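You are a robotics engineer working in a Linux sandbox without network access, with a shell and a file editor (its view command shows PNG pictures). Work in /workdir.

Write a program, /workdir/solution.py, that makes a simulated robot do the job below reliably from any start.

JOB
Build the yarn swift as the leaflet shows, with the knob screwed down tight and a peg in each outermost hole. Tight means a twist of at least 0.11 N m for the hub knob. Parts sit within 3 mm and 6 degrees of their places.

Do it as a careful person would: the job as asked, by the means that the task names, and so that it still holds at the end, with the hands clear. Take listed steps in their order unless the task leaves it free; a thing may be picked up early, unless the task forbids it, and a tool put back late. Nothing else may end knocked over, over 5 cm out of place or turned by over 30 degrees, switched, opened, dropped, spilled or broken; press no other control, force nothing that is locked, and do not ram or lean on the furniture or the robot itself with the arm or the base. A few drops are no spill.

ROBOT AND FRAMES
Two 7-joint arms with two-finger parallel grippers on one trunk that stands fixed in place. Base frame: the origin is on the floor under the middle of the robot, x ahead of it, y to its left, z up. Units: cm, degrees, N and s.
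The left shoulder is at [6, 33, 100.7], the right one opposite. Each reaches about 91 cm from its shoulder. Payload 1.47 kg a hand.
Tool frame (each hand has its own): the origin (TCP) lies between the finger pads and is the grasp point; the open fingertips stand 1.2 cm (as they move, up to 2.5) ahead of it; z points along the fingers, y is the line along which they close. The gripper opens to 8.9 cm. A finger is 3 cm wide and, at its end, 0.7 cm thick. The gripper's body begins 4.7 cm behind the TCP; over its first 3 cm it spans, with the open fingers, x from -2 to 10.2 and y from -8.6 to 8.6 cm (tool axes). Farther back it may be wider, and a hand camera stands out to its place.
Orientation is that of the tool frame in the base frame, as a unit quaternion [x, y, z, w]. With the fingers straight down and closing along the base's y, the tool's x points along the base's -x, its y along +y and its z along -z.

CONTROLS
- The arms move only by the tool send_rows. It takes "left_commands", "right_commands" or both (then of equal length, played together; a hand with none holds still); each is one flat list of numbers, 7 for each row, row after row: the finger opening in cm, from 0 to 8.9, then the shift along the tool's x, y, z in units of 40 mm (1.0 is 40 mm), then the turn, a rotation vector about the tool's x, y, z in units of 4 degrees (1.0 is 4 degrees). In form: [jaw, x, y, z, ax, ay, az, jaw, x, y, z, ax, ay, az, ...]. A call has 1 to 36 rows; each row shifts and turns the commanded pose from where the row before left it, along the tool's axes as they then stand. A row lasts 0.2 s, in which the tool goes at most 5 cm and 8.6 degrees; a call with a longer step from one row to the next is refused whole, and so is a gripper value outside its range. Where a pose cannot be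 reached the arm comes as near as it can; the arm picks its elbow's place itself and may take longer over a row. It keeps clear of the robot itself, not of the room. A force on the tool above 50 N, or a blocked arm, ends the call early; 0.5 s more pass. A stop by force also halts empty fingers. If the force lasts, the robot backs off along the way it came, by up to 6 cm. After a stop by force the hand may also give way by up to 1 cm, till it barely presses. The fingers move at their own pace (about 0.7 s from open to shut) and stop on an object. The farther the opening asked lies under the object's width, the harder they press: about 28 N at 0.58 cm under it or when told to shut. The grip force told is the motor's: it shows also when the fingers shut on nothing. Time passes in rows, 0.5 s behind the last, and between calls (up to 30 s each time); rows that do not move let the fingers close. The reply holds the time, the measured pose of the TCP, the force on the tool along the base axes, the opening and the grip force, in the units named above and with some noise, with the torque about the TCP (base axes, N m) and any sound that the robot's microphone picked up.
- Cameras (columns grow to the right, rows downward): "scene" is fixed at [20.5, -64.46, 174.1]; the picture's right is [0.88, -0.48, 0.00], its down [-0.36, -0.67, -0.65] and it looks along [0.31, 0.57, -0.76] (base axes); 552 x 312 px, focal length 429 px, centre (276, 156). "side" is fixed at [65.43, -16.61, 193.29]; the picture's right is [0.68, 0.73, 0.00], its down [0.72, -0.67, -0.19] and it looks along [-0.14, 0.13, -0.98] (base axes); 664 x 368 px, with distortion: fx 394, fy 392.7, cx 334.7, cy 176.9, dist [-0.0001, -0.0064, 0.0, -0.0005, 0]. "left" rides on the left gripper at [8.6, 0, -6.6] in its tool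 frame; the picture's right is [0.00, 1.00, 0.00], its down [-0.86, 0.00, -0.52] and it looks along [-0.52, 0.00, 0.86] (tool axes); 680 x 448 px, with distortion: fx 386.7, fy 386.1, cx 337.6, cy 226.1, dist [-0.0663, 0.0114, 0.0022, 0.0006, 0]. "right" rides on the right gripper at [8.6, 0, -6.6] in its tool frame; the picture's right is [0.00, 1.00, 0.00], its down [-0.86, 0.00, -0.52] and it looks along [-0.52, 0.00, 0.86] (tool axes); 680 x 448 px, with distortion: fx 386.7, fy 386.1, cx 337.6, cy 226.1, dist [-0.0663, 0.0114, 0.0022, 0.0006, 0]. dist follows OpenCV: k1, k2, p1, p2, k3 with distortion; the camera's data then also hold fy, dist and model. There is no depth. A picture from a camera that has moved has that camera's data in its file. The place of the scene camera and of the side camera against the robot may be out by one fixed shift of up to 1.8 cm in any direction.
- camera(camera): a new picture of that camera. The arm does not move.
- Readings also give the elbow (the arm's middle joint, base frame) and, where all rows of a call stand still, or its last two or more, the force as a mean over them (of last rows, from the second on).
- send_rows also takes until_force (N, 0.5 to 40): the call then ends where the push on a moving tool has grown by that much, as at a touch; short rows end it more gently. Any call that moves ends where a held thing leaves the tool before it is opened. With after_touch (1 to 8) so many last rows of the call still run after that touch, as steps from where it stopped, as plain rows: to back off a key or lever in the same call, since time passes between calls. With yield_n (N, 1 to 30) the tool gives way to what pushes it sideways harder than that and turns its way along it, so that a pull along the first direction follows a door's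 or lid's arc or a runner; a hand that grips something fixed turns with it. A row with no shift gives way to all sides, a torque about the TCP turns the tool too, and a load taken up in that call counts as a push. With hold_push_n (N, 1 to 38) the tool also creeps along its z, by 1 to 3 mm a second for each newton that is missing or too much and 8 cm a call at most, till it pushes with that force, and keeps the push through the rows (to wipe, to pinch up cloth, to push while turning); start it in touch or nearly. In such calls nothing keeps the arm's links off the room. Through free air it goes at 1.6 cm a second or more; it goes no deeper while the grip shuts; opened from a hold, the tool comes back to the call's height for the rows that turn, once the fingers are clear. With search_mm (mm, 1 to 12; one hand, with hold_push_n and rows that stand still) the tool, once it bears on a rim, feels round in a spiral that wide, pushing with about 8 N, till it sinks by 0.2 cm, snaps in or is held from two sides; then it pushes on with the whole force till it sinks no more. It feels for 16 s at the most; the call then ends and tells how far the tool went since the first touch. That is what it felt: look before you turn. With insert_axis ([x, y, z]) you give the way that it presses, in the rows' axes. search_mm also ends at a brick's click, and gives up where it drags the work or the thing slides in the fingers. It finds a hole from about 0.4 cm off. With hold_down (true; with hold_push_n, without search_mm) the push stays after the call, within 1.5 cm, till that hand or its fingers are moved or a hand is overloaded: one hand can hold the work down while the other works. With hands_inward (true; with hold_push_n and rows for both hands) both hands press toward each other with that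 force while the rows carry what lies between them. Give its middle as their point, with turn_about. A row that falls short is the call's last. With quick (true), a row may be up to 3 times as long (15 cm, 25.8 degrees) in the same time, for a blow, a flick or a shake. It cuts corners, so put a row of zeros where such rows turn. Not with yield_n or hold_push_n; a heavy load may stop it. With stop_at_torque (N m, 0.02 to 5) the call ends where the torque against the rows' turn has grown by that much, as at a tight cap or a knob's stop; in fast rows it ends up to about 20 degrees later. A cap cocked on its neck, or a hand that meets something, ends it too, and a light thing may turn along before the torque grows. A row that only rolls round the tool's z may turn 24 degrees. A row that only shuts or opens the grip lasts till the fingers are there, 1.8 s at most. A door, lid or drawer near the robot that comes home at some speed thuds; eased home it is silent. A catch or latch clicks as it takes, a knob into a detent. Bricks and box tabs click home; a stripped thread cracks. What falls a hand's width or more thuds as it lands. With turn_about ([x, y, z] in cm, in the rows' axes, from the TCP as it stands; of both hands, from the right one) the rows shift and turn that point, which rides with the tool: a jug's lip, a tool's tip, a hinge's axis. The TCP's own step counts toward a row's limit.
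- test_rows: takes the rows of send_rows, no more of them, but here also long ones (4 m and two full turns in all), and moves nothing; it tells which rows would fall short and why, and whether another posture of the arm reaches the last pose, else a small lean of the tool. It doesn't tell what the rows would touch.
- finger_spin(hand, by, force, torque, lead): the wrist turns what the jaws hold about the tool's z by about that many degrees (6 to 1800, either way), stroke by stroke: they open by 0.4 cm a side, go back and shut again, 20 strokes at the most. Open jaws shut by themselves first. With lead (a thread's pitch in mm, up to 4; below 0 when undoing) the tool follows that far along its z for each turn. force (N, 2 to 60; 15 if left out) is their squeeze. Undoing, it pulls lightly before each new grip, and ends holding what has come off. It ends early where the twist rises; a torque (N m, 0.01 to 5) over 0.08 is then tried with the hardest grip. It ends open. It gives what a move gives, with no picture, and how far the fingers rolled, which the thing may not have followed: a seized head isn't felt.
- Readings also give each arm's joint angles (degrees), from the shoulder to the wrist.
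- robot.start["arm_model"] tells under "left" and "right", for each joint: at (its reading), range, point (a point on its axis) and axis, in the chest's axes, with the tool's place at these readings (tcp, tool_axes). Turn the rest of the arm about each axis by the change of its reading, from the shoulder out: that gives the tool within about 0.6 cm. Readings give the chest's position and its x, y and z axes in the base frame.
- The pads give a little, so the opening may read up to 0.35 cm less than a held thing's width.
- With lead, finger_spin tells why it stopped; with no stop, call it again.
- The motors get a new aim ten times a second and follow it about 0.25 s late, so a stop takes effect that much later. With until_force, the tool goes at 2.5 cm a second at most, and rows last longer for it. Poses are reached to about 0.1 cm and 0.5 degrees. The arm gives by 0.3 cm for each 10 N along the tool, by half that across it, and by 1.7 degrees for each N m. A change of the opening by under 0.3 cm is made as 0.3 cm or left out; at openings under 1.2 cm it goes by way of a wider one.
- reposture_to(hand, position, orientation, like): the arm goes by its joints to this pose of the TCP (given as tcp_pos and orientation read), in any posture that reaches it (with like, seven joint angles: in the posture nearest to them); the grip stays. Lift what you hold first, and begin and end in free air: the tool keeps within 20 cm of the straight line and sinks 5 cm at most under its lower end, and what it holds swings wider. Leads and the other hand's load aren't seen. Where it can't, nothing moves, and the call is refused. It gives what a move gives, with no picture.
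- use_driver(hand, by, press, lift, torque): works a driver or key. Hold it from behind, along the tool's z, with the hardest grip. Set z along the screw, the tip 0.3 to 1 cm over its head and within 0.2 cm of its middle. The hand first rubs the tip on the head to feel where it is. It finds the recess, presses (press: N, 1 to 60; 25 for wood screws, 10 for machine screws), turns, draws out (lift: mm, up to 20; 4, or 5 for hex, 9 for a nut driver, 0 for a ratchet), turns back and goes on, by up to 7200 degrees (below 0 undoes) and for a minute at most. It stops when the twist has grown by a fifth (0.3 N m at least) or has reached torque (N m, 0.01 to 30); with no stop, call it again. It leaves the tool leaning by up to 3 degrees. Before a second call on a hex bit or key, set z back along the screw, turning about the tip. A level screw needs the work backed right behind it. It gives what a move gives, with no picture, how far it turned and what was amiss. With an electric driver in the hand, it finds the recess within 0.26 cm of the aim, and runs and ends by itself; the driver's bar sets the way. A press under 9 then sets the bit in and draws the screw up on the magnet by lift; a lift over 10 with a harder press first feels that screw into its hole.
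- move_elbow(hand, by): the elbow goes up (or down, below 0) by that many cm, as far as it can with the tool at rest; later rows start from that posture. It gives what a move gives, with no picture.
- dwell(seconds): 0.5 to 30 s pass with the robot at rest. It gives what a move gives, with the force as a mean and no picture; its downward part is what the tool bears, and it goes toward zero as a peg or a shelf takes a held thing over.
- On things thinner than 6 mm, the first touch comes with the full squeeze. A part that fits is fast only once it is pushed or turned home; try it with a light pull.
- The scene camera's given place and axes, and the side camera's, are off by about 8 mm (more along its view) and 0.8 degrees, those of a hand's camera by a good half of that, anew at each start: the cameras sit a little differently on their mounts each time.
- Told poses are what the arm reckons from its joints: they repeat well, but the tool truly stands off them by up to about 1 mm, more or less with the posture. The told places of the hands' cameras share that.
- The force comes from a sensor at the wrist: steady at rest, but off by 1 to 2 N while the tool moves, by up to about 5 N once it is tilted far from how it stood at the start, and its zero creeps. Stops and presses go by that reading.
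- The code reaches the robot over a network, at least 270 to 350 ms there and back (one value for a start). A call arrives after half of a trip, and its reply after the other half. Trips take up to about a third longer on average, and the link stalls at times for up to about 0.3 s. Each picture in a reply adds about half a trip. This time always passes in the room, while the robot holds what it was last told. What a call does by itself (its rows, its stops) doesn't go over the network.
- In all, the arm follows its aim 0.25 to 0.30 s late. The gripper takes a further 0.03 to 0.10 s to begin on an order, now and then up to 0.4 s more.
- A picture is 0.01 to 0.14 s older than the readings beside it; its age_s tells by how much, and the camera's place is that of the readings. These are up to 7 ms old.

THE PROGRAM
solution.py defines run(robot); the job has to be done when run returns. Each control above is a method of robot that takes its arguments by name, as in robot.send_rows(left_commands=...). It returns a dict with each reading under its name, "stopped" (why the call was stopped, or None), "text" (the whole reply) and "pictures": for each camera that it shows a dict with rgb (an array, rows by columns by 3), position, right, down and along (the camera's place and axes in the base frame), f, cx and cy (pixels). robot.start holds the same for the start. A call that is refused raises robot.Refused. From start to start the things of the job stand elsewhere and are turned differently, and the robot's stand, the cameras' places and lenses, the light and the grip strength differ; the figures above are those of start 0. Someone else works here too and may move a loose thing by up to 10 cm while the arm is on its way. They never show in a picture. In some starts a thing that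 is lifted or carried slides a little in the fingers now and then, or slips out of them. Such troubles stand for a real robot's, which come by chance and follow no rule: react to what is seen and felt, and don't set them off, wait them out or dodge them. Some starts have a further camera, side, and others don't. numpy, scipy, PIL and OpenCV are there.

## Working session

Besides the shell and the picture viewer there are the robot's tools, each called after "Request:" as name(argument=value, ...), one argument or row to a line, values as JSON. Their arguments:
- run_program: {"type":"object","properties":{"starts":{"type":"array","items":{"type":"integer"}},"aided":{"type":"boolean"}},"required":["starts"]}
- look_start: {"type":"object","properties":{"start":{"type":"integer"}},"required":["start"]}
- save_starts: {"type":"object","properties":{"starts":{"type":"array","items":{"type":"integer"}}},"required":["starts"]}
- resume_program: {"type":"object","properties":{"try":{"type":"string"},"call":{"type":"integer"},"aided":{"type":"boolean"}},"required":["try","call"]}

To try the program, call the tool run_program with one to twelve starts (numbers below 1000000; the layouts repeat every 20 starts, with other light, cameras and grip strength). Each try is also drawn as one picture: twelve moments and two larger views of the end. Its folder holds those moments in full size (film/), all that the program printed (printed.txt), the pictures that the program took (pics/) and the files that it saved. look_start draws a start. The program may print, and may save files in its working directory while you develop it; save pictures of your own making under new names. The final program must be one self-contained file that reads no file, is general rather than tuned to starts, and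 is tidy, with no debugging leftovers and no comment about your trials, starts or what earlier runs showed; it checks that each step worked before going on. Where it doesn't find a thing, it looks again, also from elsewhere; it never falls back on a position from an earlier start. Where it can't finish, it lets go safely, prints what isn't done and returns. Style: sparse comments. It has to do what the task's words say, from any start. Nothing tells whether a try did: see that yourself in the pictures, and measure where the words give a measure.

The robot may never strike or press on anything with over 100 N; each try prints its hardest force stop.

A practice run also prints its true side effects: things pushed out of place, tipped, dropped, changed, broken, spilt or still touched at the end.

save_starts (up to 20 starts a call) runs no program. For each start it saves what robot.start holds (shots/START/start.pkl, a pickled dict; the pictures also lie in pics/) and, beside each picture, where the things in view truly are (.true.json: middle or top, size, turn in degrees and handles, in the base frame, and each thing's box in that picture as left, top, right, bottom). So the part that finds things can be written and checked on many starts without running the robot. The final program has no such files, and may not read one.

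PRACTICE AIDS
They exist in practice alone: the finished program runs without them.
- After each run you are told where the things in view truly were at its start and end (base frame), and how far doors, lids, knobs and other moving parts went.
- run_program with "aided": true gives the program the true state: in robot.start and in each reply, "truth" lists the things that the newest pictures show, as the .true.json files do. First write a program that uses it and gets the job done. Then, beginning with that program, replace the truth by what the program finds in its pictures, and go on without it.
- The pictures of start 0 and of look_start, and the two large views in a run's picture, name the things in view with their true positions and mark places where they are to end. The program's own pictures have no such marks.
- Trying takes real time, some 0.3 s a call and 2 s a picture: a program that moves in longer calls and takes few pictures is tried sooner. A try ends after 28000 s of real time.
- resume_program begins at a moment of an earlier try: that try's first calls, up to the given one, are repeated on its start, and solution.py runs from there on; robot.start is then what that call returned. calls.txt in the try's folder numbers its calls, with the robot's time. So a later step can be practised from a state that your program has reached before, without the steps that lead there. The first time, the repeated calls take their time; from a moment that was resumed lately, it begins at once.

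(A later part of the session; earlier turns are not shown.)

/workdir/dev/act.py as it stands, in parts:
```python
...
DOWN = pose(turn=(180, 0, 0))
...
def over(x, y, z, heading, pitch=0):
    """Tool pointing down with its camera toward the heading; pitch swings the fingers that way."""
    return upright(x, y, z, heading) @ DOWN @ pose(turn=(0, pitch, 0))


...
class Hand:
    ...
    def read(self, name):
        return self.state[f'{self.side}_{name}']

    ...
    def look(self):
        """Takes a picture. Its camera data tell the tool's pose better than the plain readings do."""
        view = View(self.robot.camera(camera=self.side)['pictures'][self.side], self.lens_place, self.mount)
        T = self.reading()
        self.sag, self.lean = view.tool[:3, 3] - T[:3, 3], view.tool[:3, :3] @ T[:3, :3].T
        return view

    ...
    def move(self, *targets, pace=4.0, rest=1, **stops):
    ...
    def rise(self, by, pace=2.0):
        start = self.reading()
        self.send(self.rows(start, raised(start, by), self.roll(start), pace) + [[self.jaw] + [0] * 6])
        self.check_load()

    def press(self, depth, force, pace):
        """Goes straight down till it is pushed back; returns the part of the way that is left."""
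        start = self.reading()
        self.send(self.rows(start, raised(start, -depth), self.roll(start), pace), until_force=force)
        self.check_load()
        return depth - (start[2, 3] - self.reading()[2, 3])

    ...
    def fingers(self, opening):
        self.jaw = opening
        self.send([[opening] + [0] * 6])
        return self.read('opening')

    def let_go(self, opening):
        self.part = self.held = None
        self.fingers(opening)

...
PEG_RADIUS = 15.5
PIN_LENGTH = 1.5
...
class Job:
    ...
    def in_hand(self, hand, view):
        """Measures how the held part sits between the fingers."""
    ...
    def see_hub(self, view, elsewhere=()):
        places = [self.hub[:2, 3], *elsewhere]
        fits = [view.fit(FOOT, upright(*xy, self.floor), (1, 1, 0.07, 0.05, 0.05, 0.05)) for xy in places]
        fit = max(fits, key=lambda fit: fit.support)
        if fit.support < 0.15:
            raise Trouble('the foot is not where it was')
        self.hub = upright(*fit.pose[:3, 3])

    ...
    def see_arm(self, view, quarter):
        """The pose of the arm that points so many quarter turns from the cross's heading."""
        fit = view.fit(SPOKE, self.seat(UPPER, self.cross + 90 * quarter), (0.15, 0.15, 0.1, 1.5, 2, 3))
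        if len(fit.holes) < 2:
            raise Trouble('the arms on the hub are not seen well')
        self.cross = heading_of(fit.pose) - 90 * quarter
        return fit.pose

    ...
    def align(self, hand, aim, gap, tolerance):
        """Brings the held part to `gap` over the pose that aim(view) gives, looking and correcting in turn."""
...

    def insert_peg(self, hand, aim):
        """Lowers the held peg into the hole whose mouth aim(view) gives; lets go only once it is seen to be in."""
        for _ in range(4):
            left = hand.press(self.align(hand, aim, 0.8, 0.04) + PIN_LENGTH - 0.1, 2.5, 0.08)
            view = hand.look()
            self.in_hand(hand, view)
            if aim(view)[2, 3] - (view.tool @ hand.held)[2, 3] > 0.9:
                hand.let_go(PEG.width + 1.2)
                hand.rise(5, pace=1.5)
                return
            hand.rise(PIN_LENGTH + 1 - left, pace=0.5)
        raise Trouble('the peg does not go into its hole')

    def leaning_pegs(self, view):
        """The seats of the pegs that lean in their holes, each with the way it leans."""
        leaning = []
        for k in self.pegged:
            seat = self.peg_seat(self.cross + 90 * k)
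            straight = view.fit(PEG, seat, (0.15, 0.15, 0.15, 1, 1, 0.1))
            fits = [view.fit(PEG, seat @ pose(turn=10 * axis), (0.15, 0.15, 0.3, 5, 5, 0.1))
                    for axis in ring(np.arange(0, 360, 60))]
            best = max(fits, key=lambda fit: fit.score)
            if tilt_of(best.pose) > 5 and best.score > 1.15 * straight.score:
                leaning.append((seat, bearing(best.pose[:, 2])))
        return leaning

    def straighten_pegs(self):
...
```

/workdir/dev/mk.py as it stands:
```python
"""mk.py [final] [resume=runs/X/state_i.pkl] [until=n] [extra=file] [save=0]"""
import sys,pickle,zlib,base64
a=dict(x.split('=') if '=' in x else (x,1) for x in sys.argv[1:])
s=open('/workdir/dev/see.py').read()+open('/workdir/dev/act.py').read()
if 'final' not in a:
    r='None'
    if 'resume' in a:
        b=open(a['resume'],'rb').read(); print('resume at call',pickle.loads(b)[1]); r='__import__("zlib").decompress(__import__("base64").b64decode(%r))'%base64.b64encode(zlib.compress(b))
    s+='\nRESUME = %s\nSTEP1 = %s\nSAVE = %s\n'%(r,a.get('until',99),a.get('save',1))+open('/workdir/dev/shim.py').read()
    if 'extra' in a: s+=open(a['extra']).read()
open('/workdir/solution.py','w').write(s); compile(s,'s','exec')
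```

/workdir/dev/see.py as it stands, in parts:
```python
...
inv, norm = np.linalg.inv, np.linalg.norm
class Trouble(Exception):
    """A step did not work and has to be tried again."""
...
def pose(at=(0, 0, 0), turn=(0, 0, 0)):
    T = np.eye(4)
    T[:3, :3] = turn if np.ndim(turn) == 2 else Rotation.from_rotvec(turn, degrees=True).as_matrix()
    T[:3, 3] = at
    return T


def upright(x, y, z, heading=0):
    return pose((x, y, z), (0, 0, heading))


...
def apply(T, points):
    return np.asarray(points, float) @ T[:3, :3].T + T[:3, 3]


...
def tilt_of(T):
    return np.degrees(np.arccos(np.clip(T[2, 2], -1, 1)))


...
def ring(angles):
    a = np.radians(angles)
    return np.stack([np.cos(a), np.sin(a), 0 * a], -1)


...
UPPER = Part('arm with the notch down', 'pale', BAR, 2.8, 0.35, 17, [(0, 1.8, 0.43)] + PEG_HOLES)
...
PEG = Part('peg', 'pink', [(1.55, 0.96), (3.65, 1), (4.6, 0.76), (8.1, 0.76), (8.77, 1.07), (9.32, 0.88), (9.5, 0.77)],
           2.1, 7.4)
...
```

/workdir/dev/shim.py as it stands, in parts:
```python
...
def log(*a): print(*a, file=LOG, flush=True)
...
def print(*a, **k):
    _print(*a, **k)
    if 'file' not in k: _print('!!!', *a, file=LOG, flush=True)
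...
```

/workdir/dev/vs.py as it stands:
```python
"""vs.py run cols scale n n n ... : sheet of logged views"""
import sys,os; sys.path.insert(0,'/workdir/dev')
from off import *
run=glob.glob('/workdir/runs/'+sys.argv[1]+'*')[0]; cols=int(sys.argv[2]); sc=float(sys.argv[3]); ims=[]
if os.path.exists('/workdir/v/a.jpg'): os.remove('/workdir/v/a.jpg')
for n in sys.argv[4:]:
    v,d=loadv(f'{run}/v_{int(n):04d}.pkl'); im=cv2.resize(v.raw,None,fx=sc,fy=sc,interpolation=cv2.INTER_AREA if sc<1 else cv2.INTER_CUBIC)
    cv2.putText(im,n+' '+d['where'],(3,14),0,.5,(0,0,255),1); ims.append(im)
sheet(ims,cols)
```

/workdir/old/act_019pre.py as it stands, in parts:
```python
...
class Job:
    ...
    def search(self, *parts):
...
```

```bash
cd /workdir; grep -E 'see_arm|#' runs/033_start48/log.txt | sed -E 's/ +/ /g' | cut -c1-200; grep -n 'SPOKE' dev/see.py; sed -n '/def fit(/,/def fit_loose/p' dev/see.py; sed -n '/def hole(/,/def fit(/p' dev/see.py
```

```text
#292 look r in depth [43.71 -9.68 91.37] hd -10.9 tilt 0.6
 see_arm he hub [46.81 5.57 80.44] hd -101.7 tilt 2.9 d [ 0.06 0.08 -0.06] [0.36 2.89 0.38] sc 721 su 0.41 h 2 true [46.8, 5.7] z 80.5 yaw -12.0 tilt 0
 #293 767s send_r r n=2 [43.61, -9.49, 91.66] F [0.6, 0.5, -0.5] open 2.03 j [27, -2, 5, 128, 1, 54, 42] 
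#294 look r in depth [43.65 -9.66 91.65] hd -10.9 tilt 0.6
 see_arm he hub [46.84 5.48 80.48] hd -102.5 tilt 1.6 d [ 0.13 0.12 -0.02] [-0.18 -1.57 -0.87] sc 674 su 0.41 h 2 true [46.8, 5.7] z 80.5 yaw -12.0 tilt 0
 #295 769s send_r r n=2 [43.59, -9.5, 91.98] F [0.7, 0.7, -0.3] open 2.03 j [27, -2, 5, 128, 1, 54, 42] 
#296 look r in depth [43.65 -9.65 91.94] hd -10.9 tilt 0.6
 see_arm he hub [46.86 5.5 80.47] hd -102.4 tilt 0.7 d [ 0.11 0.14 -0.03] [ 0.18 -0.73 0.12] sc 688 su 0.42 h 2 true [46.8, 5.7] z 80.5 yaw -12.0 tilt 0
 #297 772s send_r r n=2 [43.6, -9.5, 92.26] F [0.5, 0.7, -0.5] open 2.03 j [27, -2, 5, 127, 1, 55, 42] 
#298 look r in depth [43.63 -9.66 92.24] hd -10.9 tilt 0.6
 see_arm he hub [46.84 5.5 80.46] hd -102.5 tilt 0.3 d [ 0.12 0.12 -0.04] [ 0.07 -0.3 -0.06] sc 692 su 0.43 h 2 true [46.8, 5.7] z 80.5 yaw -12.0 tilt 0
 #299 774s send_r r n=2 [43.58, -9.5, 92.57] F [0.9, 1.0, -0.7] open 2.03 j [27, -3, 5, 127, 1, 55, 42] 
#300 look r in depth [43.63 -9.63 92.53] hd -10.9 tilt 0.6
 see_arm he hub [46.85 5.52 80.43] hd -102.4 tilt 0.2 d [ 0.09 0.12 -0.07] [0.12 0.17 0.01] sc 688 su 0.43 h 2 true [46.8, 5.7] z 80.5 yaw -12.0 tilt 0
 #301 776s send_r r n=2 [43.57, -9.51, 92.87] F [0.8, 0.9, -0.6] open 2.03 j [27, -3, 5, 127, 1, 56, 42] 
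#302 look r in depth [43.62 -9.65 92.82] hd -10.9 tilt 0.6
 see_arm he hub [46.85 5.52 80.43] hd -102.5 tilt 0.2 d [ 0.09 0.13 -0.07] [ 0.1 0.22 -0.02] sc 683 su 0.43 h 2 true [46.8, 5.7] z 80.5 yaw -12.0 tilt 0
 #303 778s send_r r n=2 [43.59, -9.51, 93.17] F [0.9, 0.8, -0.8] open 2.03 j [27, -3, 5, 126, 1, 56, 42] 
#304 look r in depth [43.64 -9.67 93.14] hd -10.9 tilt 0.6
 see_arm he hub [46.86 5.49 80.47] hd -102.4 tilt 0.2 d [ 0.12 0.14 -0.03] [0.19 0.11 0.1 ] sc 709 su 0.43 h 3 true [46.8, 5.7] z 80.5 yaw -12.0 tilt 0
130:SPOKE = Part('arm on the hub', 'pale', BAR, 2.8, 0.35, 17, PEG_HOLES)
    def fit(self, part, T, sigma, gate=0.8):
        """Refines a part's pose; sigma is its doubt along and about its own axes."""
        guess, x = T, np.zeros(6)
        scale = self.f / max(4, norm(apply(T, (0, 0, part.height / 2)) - self.camera[:3, 3]))
        for gate, rough in ((gate, True), (0.2, False)):
            rays = self.outline(part, T, gate * scale + 2)
            count, rays = len(rays), rays[::len(rays) // 250 + 1]
            found = [(hole, self.hole(T, hole, max(gate, 0.3))) for hole in part.holes]
            found = [(hole, pixel) for hole, pixel in found if pixel is not None]
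            spots = np.array([(hole[0], 0, hole[1]) for hole, _ in found]).reshape(-1, 3)
            pixels = np.array([pixel for _, pixel in found]).reshape(-1, 2)

            def residual(x):
                T = guess @ pose(x[:3], x[3:])
                return np.r_[self.misses(part, T, rays), (self.project(apply(T, spots)) - pixels).ravel()]

            trust = 0.3 if rough and len(found) > 1 else 40
            weight = np.r_[np.full(len(rays), min(0.3, trust / (len(rays) + 1))), np.full(pixels.size, 5.0)]
            x, e = solve(residual, sigma, weight, np.geomspace(gate * scale + 2, 1.2, 7), x)
            T = guess @ pose(x[:3], x[3:])
        close = 1 / (1 + (e / 1.5) ** 2) ** 2
        score = close[:len(rays)].sum() * count / max(1, len(rays))
        holes = [hole for (hole, _), miss in zip(found, norm(e[len(rays):].reshape(-1, 2), axis=1)) if miss < 2]
        local = apply(inv(self.camera) @ T, part.cloud)
        hull = cv2.convexHull(np.float32(local[:, :2] / np.maximum(local[:, 2:], 1) * self.f))
        return Fit(T, score + 30 * len(holes), score / (0.9 * cv2.arcLength(hull, True) + 1), holes)

    def fit_loose(self, part, T, gate, lean=0.1):
    def hole(self, T, hole, search):
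        """Pixel of the middle of a hole whose rim shows within `search` cm of its expected place, or None."""
        x, h, radius = hole
        middle = np.array([x, 0, h], float)
        at = apply(T, middle)
        if not self.inside(self.project(apply(T, middle + radius * ring(np.arange(0, 360, 90)))), 3).all():
            return None
        rim, fine = ring(np.arange(0, 360, 15)), 1.6 * norm(at - self.camera[:3, 3]) / self.f
        grid = np.stack(np.meshgrid(*[np.linspace(-1, 1, 11)] * 2, [0]), -1).reshape(-1, 1, 3)
        for span in (search, search / 4, search / 20):
            d = max(fine, span / 5)
            inner, outer = (sample(self.image[..., 0], self.project(apply(T, middle + span * grid + r * rim)))
                            for r in (radius - d, radius + d))
            drop = (outer - inner) / np.median(outer, axis=1, keepdims=True)
            best = np.tanh(2 * np.maximum(drop, -0.5 * drop)).mean(axis=1).argmax()
            middle = middle + span * grid[best, 0]
        return self.project(apply(T, middle)) if np.percentile(drop[best], 30) > 0.12 else None

    def fit(self, part, T, sigma, gate=0.8):
```

```bash
cd /workdir; python dev/vs.py 033_start48 2 1 292 294; echo
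```

```text
(no output)
```

View /workdir/v/a.jpg

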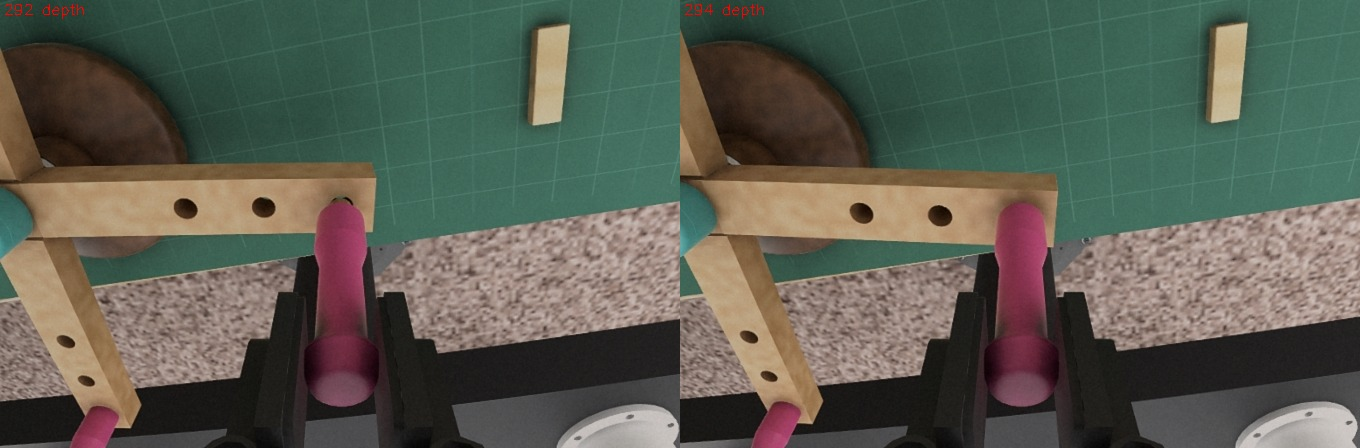

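```bash
cd /workdir; cp dev/act.py old/act_v3.py; cp dev/see.py old/see_v3.py; cat dev/ed.py; python - <<'EOF'
import re
s=open('dev/act.py').read()
a=s.index('    def insert_peg(self, hand, aim):'); b=s.index('    def leaning_pegs(self, view):')
new='''    def insert_peg(self, hand, aim):
        """Lowers the held peg into the hole whose mouth aim(view) gives; lets go only once it is seen to be in."""
        def sunk():
            view = hand.look()
            self.in_hand(hand, view)
            return aim(view)[2, 3] - (view.tool @ hand.held)[2, 3]

        caught = False
        for _ in range(6):
            if not caught:
                left = self.align(hand, aim, 0.8, 0.04) + PIN_LENGTH - 0.1
            left = hand.press(left, 2.5, 0.08)
            if sunk() > (0.5 if caught else 0.9):
                hand.let_go(PEG.width + 1.2)
                hand.rise(5, pace=1.5)
                return
            # A pin that slips in as the hand eases off is pushed on: pulled back, it would jam and lift the work.
            while True:
                hand.rise(0.3, pace=0.4)
                left, depth = left + 0.3, sunk()
                if not -0.2 < depth < 0.5 or left > PIN_LENGTH + 0.4:
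                    break
            caught = depth > 0
        raise Trouble('the peg does not go into its hole')

'''
open('dev/act.py','w').write(s[:a]+new+s[b:])
EOF
cat > dev/x_jam.py <<'EOF'

def tr():
    return [(x['centre'], x['tilt']) for x in SPY.seen or [] if 'foot' in x['name']] + [(x['centre'][2], x['tilt']) for x in SPY.seen or [] if 'peg' in x['name']]
def build(self):
    hand = self.hands[1]; k = 2; heading = -10.9
    def aim(view):
        m = upright(*apply(self.see_arm(view, k), (PEG_RADIUS, 0, UPPER.height)), heading)
        who = traceback.extract_stack()[-2].name
        if who == 'sunk':
            p = view.tool @ hand.held
            log('EXP   depth %.2f pin %.2f mouth %.2f' % (m[2, 3] - p[2, 3], p[2, 3], m[2, 3]), 'off', (p - m)[:2, 3], 'F', hand.read('force'), 'tilt %.1f' % tilt_of(p)); OFF[:] = 0
        if who == 'align': m = m @ pose(OFF)
        return m
    def out():
        for i in range(30):
            hand.rise(0.3, pace=0.4)
            if i % 2 == 0: continue
            view = hand.look(); self.in_hand(hand, view); m, p = aim(view), view.tool @ hand.held
            if m[2, 3] - p[2, 3] < -0.2: return
            if m[2, 3] > 82.95:
                log('EXP   caught on the way out', m[2, 3], p[2, 3], hand.read('force')); hand.press(p[2, 3] - 80.9, 2.5, 0.08)
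    _let = Hand.let_go; _rise = Hand.rise
    out()
    OFF = np.zeros(3)
    for i, (r, a) in enumerate(product((0.12, 0.17, 0.24), (0, 90, 180, 270, 45, 225))):
        OFF[:] = r * ring(np.array([a]))[0]
        log('EXP case', i, r, a)
        Hand.rise = lambda s, by, pace=2.0: None if by == 5 else _rise(s, by, pace)
        self.insert_peg(hand, aim)
        Hand.rise = _rise
        self.robot.dwell(seconds=0.5)
        view = hand.look(); log('EXP   let go', tr())
        self.see_hub(view)
        seat = upright(*apply(self.see_arm(view, k), (PEG_RADIUS, 0, UPPER.height - PIN_LENGTH)), heading)
        T = over(*seat[:3, 3] + (0, 0, 9.95), heading)
        hand.move(T, pace=0.5); hand.fingers(0)
        hand.part = PEG; hand.held = pose((0, 0, 9.95)) @ DOWN @ pose(turn=(0, 0, 0))
        hand.held = inv(T) @ seat
        self.in_hand(hand, hand.look())
        out()
Job.build = build
EOF
python dev/mk.py resume=v/state_jam.pkl extra=dev/x_jam.py save=0
```

```text
"""edit helpers: with Ed('act') as e: e.rep(a,b); e.body(name,new)"""
import re
class Ed:
    def __init__(s,n): s.f='/workdir/dev/%s.py'%n; s.s=open(s.f).read()
    def __enter__(s): return s
    def __exit__(s,t,*a):
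        if t is None: open(s.f,'w').write(s.s)
    def rep(s,a,b):
        assert s.s.count(a)==1,(s.s.count(a),a); s.s=s.s.replace(a,b)
    def span(s,name):
        m=list(re.finditer(r'    def %s\(self.*?(?=\n    (def |# [A-Z][^.\n]*\n\n|@)|\n\n\n|\Z)'%name,s.s,re.S)); assert len(m)==1,(name,len(m)); return m[0]
    def body(s,name,new):
        m=s.span(name); tail='\n' if m.group(0).endswith('\n') else ''
        s.s=s.s[:m.start()]+new.strip('\n')+tail+s.s[m.end():]
    def drop(s,name):
        m=s.span(name); s.s=s.s[:m.start()]+s.s[m.end()+1:]
    def before(s,name,new):
        m=s.span(name); s.s=s.s[:m.start()]+new.strip('\n')+'\n\n'+s.s[m.start():]
resume at call 290
```

Request:
resume_program(
  try="032_start48",
  call=290,
  aided=true,
)

```text
start 48: the program ran to its end; ended at 1763 s after 720 calls; force stops 0; side effects: swift peg4 is still touched; picture: runs/034_start48/film.png
truly, at the start (base frame, cm): swift foot middle [45.5, 17.7, 79.5], turned -119.0 degrees; hub spacer middle [53.1, -5.2, 76.4], turned -86.0 degrees; slip washer middle [46.4, -21.1, 76.3], turned 89.0 degrees; swift arm middle [63.3, 37.0, 76.2], turned 1.0 degrees; swift arm middle [57.1, 44.7, 76.2], turned 179.0 degrees; skein peg middle [56.0, -13.2, 80.1], turned 89.0 degrees; skein peg middle [64.0, -13.3, 80.1], turned 89.0 degrees; skein peg middle [55.9, -21.2, 80.1], turned 89.0 degrees; skein peg middle [63.9, -21.3, 80.1], turned 89.0 degrees; hub knob middle [59.0, -27.9, 76.5], turned -126.0 degrees; swift project board middle [56.2, 11.8, 75.4], turned -91.0 degrees
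truly, at the end (base frame, cm): swift foot middle [46.7, 5.3, 79.5], turned -142.0 degrees; hub spacer middle [46.7, 5.3, 79.0], turned -80.0 degrees; slip washer middle [46.7, 5.3, 80.3], turned 45.0 degrees; swift arm middle [46.7, 5.3, 81.4], turned -18.0 degrees; swift arm middle [46.7, 5.3, 81.4], turned 72.0 degrees; skein peg middle [61.5, 0.6, 85.5], turned 136.0 degrees; skein peg middle [31.9, 10.1, 85.5], turned 174.0 degrees; skein peg middle [51.6, 20.1, 85.4], turned -146.0 degrees; skein peg middle [41.9, -9.4, 87.9], turned 32.0 degrees; hub knob middle [46.7, 5.3, 83.7], turned -94.0 degrees; swift project board middle [56.2, 11.7, 75.4], turned -91.0 degrees
calls 1010 clock 1763 real 2517
```

```bash
cd /workdir; grep -E 'EXP|!!!' runs/034_start48/log.txt | sed -E 's/ +/ /g; s/\(\[[0-9., ]*\], 0\), \(85.5, 0\), //' | cut -c1-170
```

```text
EXP case 0 0.12 0
EXP depth 1.30 pin 80.94 mouth 82.23 off [ 0.09 -0.04] F [0.5, 0.9, -0.3] tilt 0.0
EXP let go [(85.5, 0), (85.5, 0), (85.5, 0)]
EXP caught on the way out 83.19135559778096 81.7755299632694 [1.0, 2.9, -4.8]
EXP caught on the way out 83.08298934411982 82.8351889059008 [0.9, 1.0, -0.6]
EXP caught on the way out 83.08281715376224 82.53677682694023 [0.7, 1.2, -0.8]
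EXP case 1 0.12 90
EXP depth 0.09 pin 81.38 mouth 81.47 off [0.02 0.05] F [0.4, 0.2, 0.9] tilt 0.3
EXP depth 1.23 pin 81.67 mouth 82.89 off [ 0.08 -0.03] F [0.4, 0.5, -0.7] tilt 0.3
EXP depth 1.24 pin 80.96 mouth 82.20 off [0.06 0.01] F [0.4, 0.9, -0.3] tilt 0.1
EXP let go [(85.5, 0), (85.5, 0), (85.5, 0)]
EXP caught on the way out 83.07220584868395 82.49525229252221 [0.8, 1.2, -0.5]
EXP case 2 0.12 180
EXP depth 1.38 pin 80.84 mouth 82.22 off [ 0.09 -0.04] F [0.8, 0.7, -0.4] tilt 0.2
EXP let go [(85.5, 0), (85.5, 0), (85.5, 0)]
EXP caught on the way out 83.14347788371376 81.74908541914036 [0.8, 2.6, -3.8]
EXP caught on the way out 83.07033425400233 82.80033022895695 [0.9, 2.5, -1.2]
EXP caught on the way out 82.96622636917249 81.52442331812362 [0.6, 1.5, -0.9]
EXP case 3 0.12 270
EXP depth 1.35 pin 80.87 mouth 82.21 off [ 0.12 -0.03] F [0.7, 1.1, -0.1] tilt 0.0
EXP let go [(85.5, 0), (85.5, 0), (85.5, 0)]
EXP caught on the way out 83.09131916164182 81.68857437945366 [1.4, 3.6, -3.9]
EXP case 4 0.12 45
EXP depth 1.04 pin 81.30 mouth 82.34 off [0.07 0.01] F [0.4, 0.9, -0.5] tilt 0.4
EXP let go [(85.5, 0), (85.5, 0), (85.5, 0)]
EXP caught on the way out 83.09652871272817 82.48061677265022 [0.4, 1.7, -0.9]
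EXP caught on the way out 83.05529423294143 82.11273260290581 [0.5, 1.6, -1.0]
EXP caught on the way out 83.14321656793835 82.0032864761529 [0.3, 1.8, -1.2]
EXP case 5 0.12 225
EXP depth 1.40 pin 80.80 mouth 82.20 off [ 0.08 -0.05] F [0.3, 1.2, -0.3] tilt 0.0
EXP let go [(85.5, 0), (85.5, 0), (85.5, 0)]
EXP caught on the way out 83.10973113549348 81.6891058903354 [1.1, 4.0, -3.5]
EXP case 6 0.17 0
EXP depth 1.43 pin 80.83 mouth 82.26 off [0.1 0. ] F [-0.1, 0.6, -0.6] tilt 0.0
EXP let go [(85.5, 0), (85.5, 0), (85.5, 0)]
EXP case 7 0.17 90
EXP depth -0.03 pin 81.46 mouth 81.43 off [0.12 0.26] F [0.1, 1.2, 0.7] tilt 0.0
EXP depth 0.01 pin 81.78 mouth 81.78 off [0.07 0.21] F [0.0, 1.1, -0.2] tilt 0.0
EXP depth -0.03 pin 82.01 mouth 81.99 off [0.09 0.19] F [0.2, 1.4, -0.4] tilt 0.1
EXP depth -0.00 pin 82.33 mouth 82.33 off [0.09 0.16] F [0.1, 1.1, -0.9] tilt 0.1
EXP depth -0.31 pin 82.63 mouth 82.32 off [0.1 0.16] F [0.3, 1.2, -0.9] tilt 0.2
EXP depth 1.47 pin 80.71 mouth 82.18 off [0.07 0. ] F [0.1, 1.4, -0.7] tilt 0.1
EXP let go [(85.5, 0), (85.5, 0), (85.5, 0)]
EXP case 8 0.17 180
EXP depth -0.03 pin 81.46 mouth 81.43 off [-0.18 0.12] F [0.2, 1.1, 0.4] tilt 0.0
EXP depth -0.00 pin 81.74 mouth 81.74 off [-0.24 0.09] F [-0.2, 0.9, -0.3] tilt 0.0
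EXP depth -0.05 pin 82.03 mouth 81.98 off [-0.23 0.08] F [0.2, 1.3, -0.4] tilt 0.0
EXP depth -0.06 pin 82.32 mouth 82.25 off [-0.25 0.04] F [0.1, 1.1, -0.6] tilt 0.2
EXP depth -0.36 pin 82.63 mouth 82.28 off [-0.27 0.02] F [0.0, 1.2, -0.5] tilt 0.1
EXP depth 1.37 pin 80.83 mouth 82.20 off [ 0.09 -0.03] F [0.0, 0.9, -0.4] tilt 0.3
EXP let go [(85.5, 0), (85.5, 0), (85.5, 0)]
EXP caught on the way out 83.16964976745894 81.74128837415478 [0.6, 3.3, -4.7]
EXP case 9 0.17 270
EXP depth 0.32 pin 81.25 mouth 81.57 off [ 0.03 -0.03] F [0.8, 2.0, 0.0] tilt 0.0
EXP depth 0.38 pin 81.57 mouth 81.95 off [ 0.03 -0.02] F [0.9, 2.3, -0.1] tilt 0.4
EXP depth 0.33 pin 81.86 mouth 82.20 off [ 0.06 -0.02] F [0.5, 2.0, -0.7] tilt 0.3
EXP depth 0.35 pin 82.23 mouth 82.58 off [ 0.04 -0.03] F [0.6, 1.8, -0.7] tilt 0.3
EXP depth 0.35 pin 82.53 mouth 82.88 off [ 0.04 -0.02] F [1.0, 3.3, -1.0] tilt 0.8
EXP depth 0.33 pin 82.72 mouth 83.04 off [ 0.04 -0.02] F [0.9, 2.5, -0.7] tilt 0.8
EXP depth -0.09 pin 83.09 mouth 83.00 off [ 0.08 -0.07] F [0.7, 1.4, -0.4] tilt 0.6
EXP depth 1.14 pin 81.50 mouth 82.65 off [ 0.05 -0.04] F [0.3, 1.1, -0.7] tilt 0.1
EXP let go [(85.5, 0), (85.5, 0), (85.5, 0)]
EXP caught on the way out 83.06100836259493 81.86664915660565 [0.5, 2.4, -0.9]
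EXP caught on the way out 83.08251870664671 82.78411727236593 [0.6, 1.4, -0.4]
EXP case 10 0.17 45
EXP depth 0.92 pin 81.30 mouth 82.22 off [0.13 0.01] F [0.4, 0.8, -0.5] tilt 0.0
EXP let go [(85.5, 0), (85.5, 0), (85.5, 0)]
EXP case 11 0.17 225
EXP depth 0.02 pin 81.39 mouth 81.41 off [-0.15 -0.05] F [0.6, 0.9, 1.1] tilt 0.2
EXP depth 0.04 pin 81.70 mouth 81.74 off [-0.18 -0.07] F [0.5, 0.9, 0.2] tilt 0.3
EXP depth 0.03 pin 81.94 mouth 81.97 off [-0.18 -0.08] F [0.2, 1.0, 0.1] tilt 0.2
EXP depth 0.02 pin 82.22 mouth 82.24 off [-0.22 -0.12] F [0.5, 0.7, -0.3] tilt 0.2
EXP depth -0.42 pin 82.54 mouth 82.12 off [-0.16 -0.15] F [0.4, 0.9, -0.1] tilt 0.1
EXP depth 1.40 pin 81.22 mouth 82.62 off [ 0.08 -0.05] F [0.7, 1.1, -0.4] tilt 0.2
EXP let go [(85.5, 0), (85.5, 0), (85.5, 0)]
EXP case 12 0.24 0
EXP depth 1.17 pin 81.12 mouth 82.29 off [ 0.06 -0.01] F [0.5, 1.1, -0.1] tilt 0.3
EXP let go [(85.5, 0), (85.5, 0), (85.5, 0)]
EXP case 13 0.24 90
EXP depth -0.01 pin 81.46 mouth 81.45 off [0.02 0.29] F [0.6, 0.9, 1.2] tilt 0.0
EXP depth 0.01 pin 81.75 mouth 81.77 off [-0.02 0.23] F [0.3, 1.1, 0.1] tilt 0.0
EXP depth 0.09 pin 81.96 mouth 82.05 off [0.03 0.1 ] F [0.0, 0.2, 0.0] tilt 0.3
EXP depth -0.16 pin 82.31 mouth 82.15 off [0.02 0.1 ] F [0.5, 0.9, -0.1] tilt 0.1
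EXP depth -0.52 pin 82.57 mouth 82.06 off [0.06 0.13] F [0.6, 0.8, -0.3] tilt 0.0
EXP depth 1.46 pin 80.73 mouth 82.19 off [ 0.07 -0.01] F [0.7, 0.7, 0.1] tilt 0.1
EXP let go [(85.5, 0), (85.5, 0), (85.5, 0)]
EXP caught on the way out 83.08167048727545 83.0725502508191 [0.8, 1.0, -0.2]
EXP caught on the way out 83.07234125926956 82.04905971362929 [0.5, 0.8, -0.2]
EXP case 14 0.24 180
EXP depth -0.01 pin 81.42 mouth 81.41 off [-0.28 0.09] F [0.6, 0.7, 1.5] tilt 0.1
EXP depth 0.02 pin 81.76 mouth 81.78 off [-0.31 0.07] F [0.4, 1.0, 0.3] tilt 0.2
EXP depth -0.05 pin 81.99 mouth 81.94 off [-0.3 0.05] F [0.3, 1.0, 0.2] tilt 0.1
EXP depth -0.09 pin 82.28 mouth 82.19 off [-0.31 0.01] F [0.4, 0.5, -0.2] tilt 0.1
EXP depth -0.36 pin 82.62 mouth 82.25 off [-0.32 0.02] F [0.6, 0.5, -0.3] tilt 0.1
EXP depth 1.42 pin 80.79 mouth 82.21 off [ 0.09 -0.03] F [0.6, 0.9, -0.2] tilt 0.2
EXP let go [(85.5, 0), (85.5, 0), (85.5, 0)]
EXP caught on the way out 83.09060014093087 81.87261161137168 [0.7, 1.1, 0.0]
EXP case 15 0.24 270
EXP depth 0.10 pin 81.35 mouth 81.45 off [-0.1 -0.14] F [0.5, 0.6, 1.5] tilt 0.2
EXP depth 0.02 pin 81.69 mouth 81.70 off [-0.1 -0.19] F [0.3, 0.7, 0.5] tilt 0.1
EXP depth 0.04 pin 81.92 mouth 81.95 off [-0.12 -0.2 ] F [0.6, 0.9, 0.4] tilt 0.2
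EXP depth -0.01 pin 82.23 mouth 82.22 off [-0.12 -0.23] F [0.2, 0.7, -0.2] tilt 0.1
EXP depth -0.36 pin 82.55 mouth 82.19 off [-0.1 -0.23] F [0.5, 0.4, 0.2] tilt 0.2
EXP depth 1.51 pin 80.70 mouth 82.21 off [ 0.04 -0.03] F [0.6, 0.6, 0.0] tilt 0.2
EXP let go [(85.5, 0), (85.5, 0), (85.5, 0)]
EXP caught on the way out 83.12150591770937 81.72135721591258 [0.7, 2.7, -3.8]
EXP case 16 0.24 45
EXP depth 1.04 pin 81.23 mouth 82.27 off [0.09 0.02] F [0.9, 0.7, 0.2] tilt 0.2
EXP let go [(85.5, 0), (85.5, 0), (85.5, 0)]
EXP caught on the way out 83.07432811409467 81.90167798134767 [0.4, 2.3, -0.3]
EXP case 17 0.24 225
EXP depth 0.00 pin 81.41 mouth 81.41 off [-0.22 -0.04] F [0.1, 0.9, 1.2] tilt 0.2
EXP depth 0.00 pin 81.72 mouth 81.72 off [-0.25 -0.06] F [-0.1, 1.0, 0.1] tilt 0.2
EXP depth -0.00 pin 81.97 mouth 81.97 off [-0.28 -0.1 ] F [0.0, 0.8, 0.1] tilt 0.2
EXP depth -0.02 pin 82.29 mouth 82.27 off [-0.27 -0.12] F [0.1, 1.0, -0.4] tilt 0.3
EXP depth -0.42 pin 82.57 mouth 82.15 off [-0.25 -0.16] F [0.3, 0.8, -0.4] tilt 0.3
EXP depth 1.48 pin 80.74 mouth 82.22 off [ 0.07 -0.02] F [0.2, 0.9, 0.0] tilt 0.1
EXP let go [(85.5, 0), (85.5, 0), (85.5, 0)]
!!! calls 1010 clock 1763 real 2517
```

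```bash
cd /workdir; python - <<'EOF'
import re,glob,numpy as np
R=[]
for f in sorted(glob.glob('runs/0*/log.txt')):
    run=f.split('/')[1]
    if int(run[:3])<19: continue
    look=''
    for l in open(f):
        if l.startswith('#'): look=l.split()[0]+' '+l.split()[4]
        if 'see_arm' in l:
            d=[float(x) for x in re.search(r' d \[(.*?)\]',l).group(1).split()]
            R.append((np.hypot(d[0],d[1]),abs(d[0]),int(re.search(r' h (\d)',l).group(1)),run,look))
a=np.array([r[:3] for r in R]); print(len(a),np.percentile(a[:,0],[50,90,99,99.5]),np.percentile(a[:,1],[50,90,99,99.5]))
for r in sorted(R,reverse=True)[:16]: print('%.2f %.2f'%r[:2],*r[2:])
print([r[2:] for r in R if r[2]<2])
EOF
grep -h 'Trying' runs/028*/printed.txt runs/029*/printed.txt runs/032*/printed.txt | sort | uniq -c | sort -rn
```

```text
882 [0.0728011  0.21066386 0.31997722 0.46394482] [0.05    0.14    0.3038  0.46115]
0.71 0.71 2 032_start48 #298 align
0.70 0.70 2 032_start48 #296 align
0.69 0.69 2 032_start48 #294 align
0.62 0.61 1 032_start48 #300 insert_peg
0.53 0.53 2 032_start48 #292 align
0.36 0.36 2 032_start41 #275 insert_peg
0.36 0.35 2 021_start6 #603 fit_peg
0.35 0.34 3 021_start6 #601 align
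0.32 0.32 3 021_start6 #599 align
0.32 0.17 3 029_start33 #229 align
0.31 0.28 3 029_start24 #283 align
0.31 0.29 2 029_start24 #287 fit_peg
0.31 0.15 3 029_start33 #233 align
0.31 0.15 2 029_start33 #235 fit_peg
0.31 0.16 3 029_start33 #227 align
0.30 0.20 3 026_start13 #432 align
[(0, '026_start13', '#399 align'), (0, '026_start2', '#311 align'), (1, '032_start48', '#300 insert_peg')]
     11 Trying to put in peg 4: the peg has not been found
      4 Trying to put on the arm with the notch up: the arm with the notch up slipped out of the fingers
      3 Trying to put on the spacer: the spacer is not where it was
      3 Trying to put on the arm with the notch down: the arm with the notch down slipped out of the fingers
      2 Trying to stand the foot: the foot is not where it was
      2 Trying to put on the spacer: the spacer slid in the fingers
      2 Trying to put on the arm with the notch up: the arm with the notch up is not seen in the fingers
      2 Trying to put in peg 4: the right hand fell short of its pose (out of reach)
      1 Trying to screw down the knob: the right hand fell short of its pose (out of reach)
      1 Trying to put on the washer: the washer does not go onto the post
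      1 Trying to put on the spacer: the fingers did not close on the spacer
      1 Trying to put on the arm with the notch up: the fingers met something on the way to the arm with the notch up
      1 Trying to put on the arm with the notch up: the fingers did not close on the arm with the notch up
      1 Trying to put on the arm with the notch down: the arm with the notch down is not where it was
      1 Trying to put in peg 4: the peg slipped out of the fingers
      1 Trying to put in peg 4: the peg is not where it was
      1 Trying to put in peg 4: the check failed
      1 Trying to put in peg 4: the arms on the hub are not seen well
```

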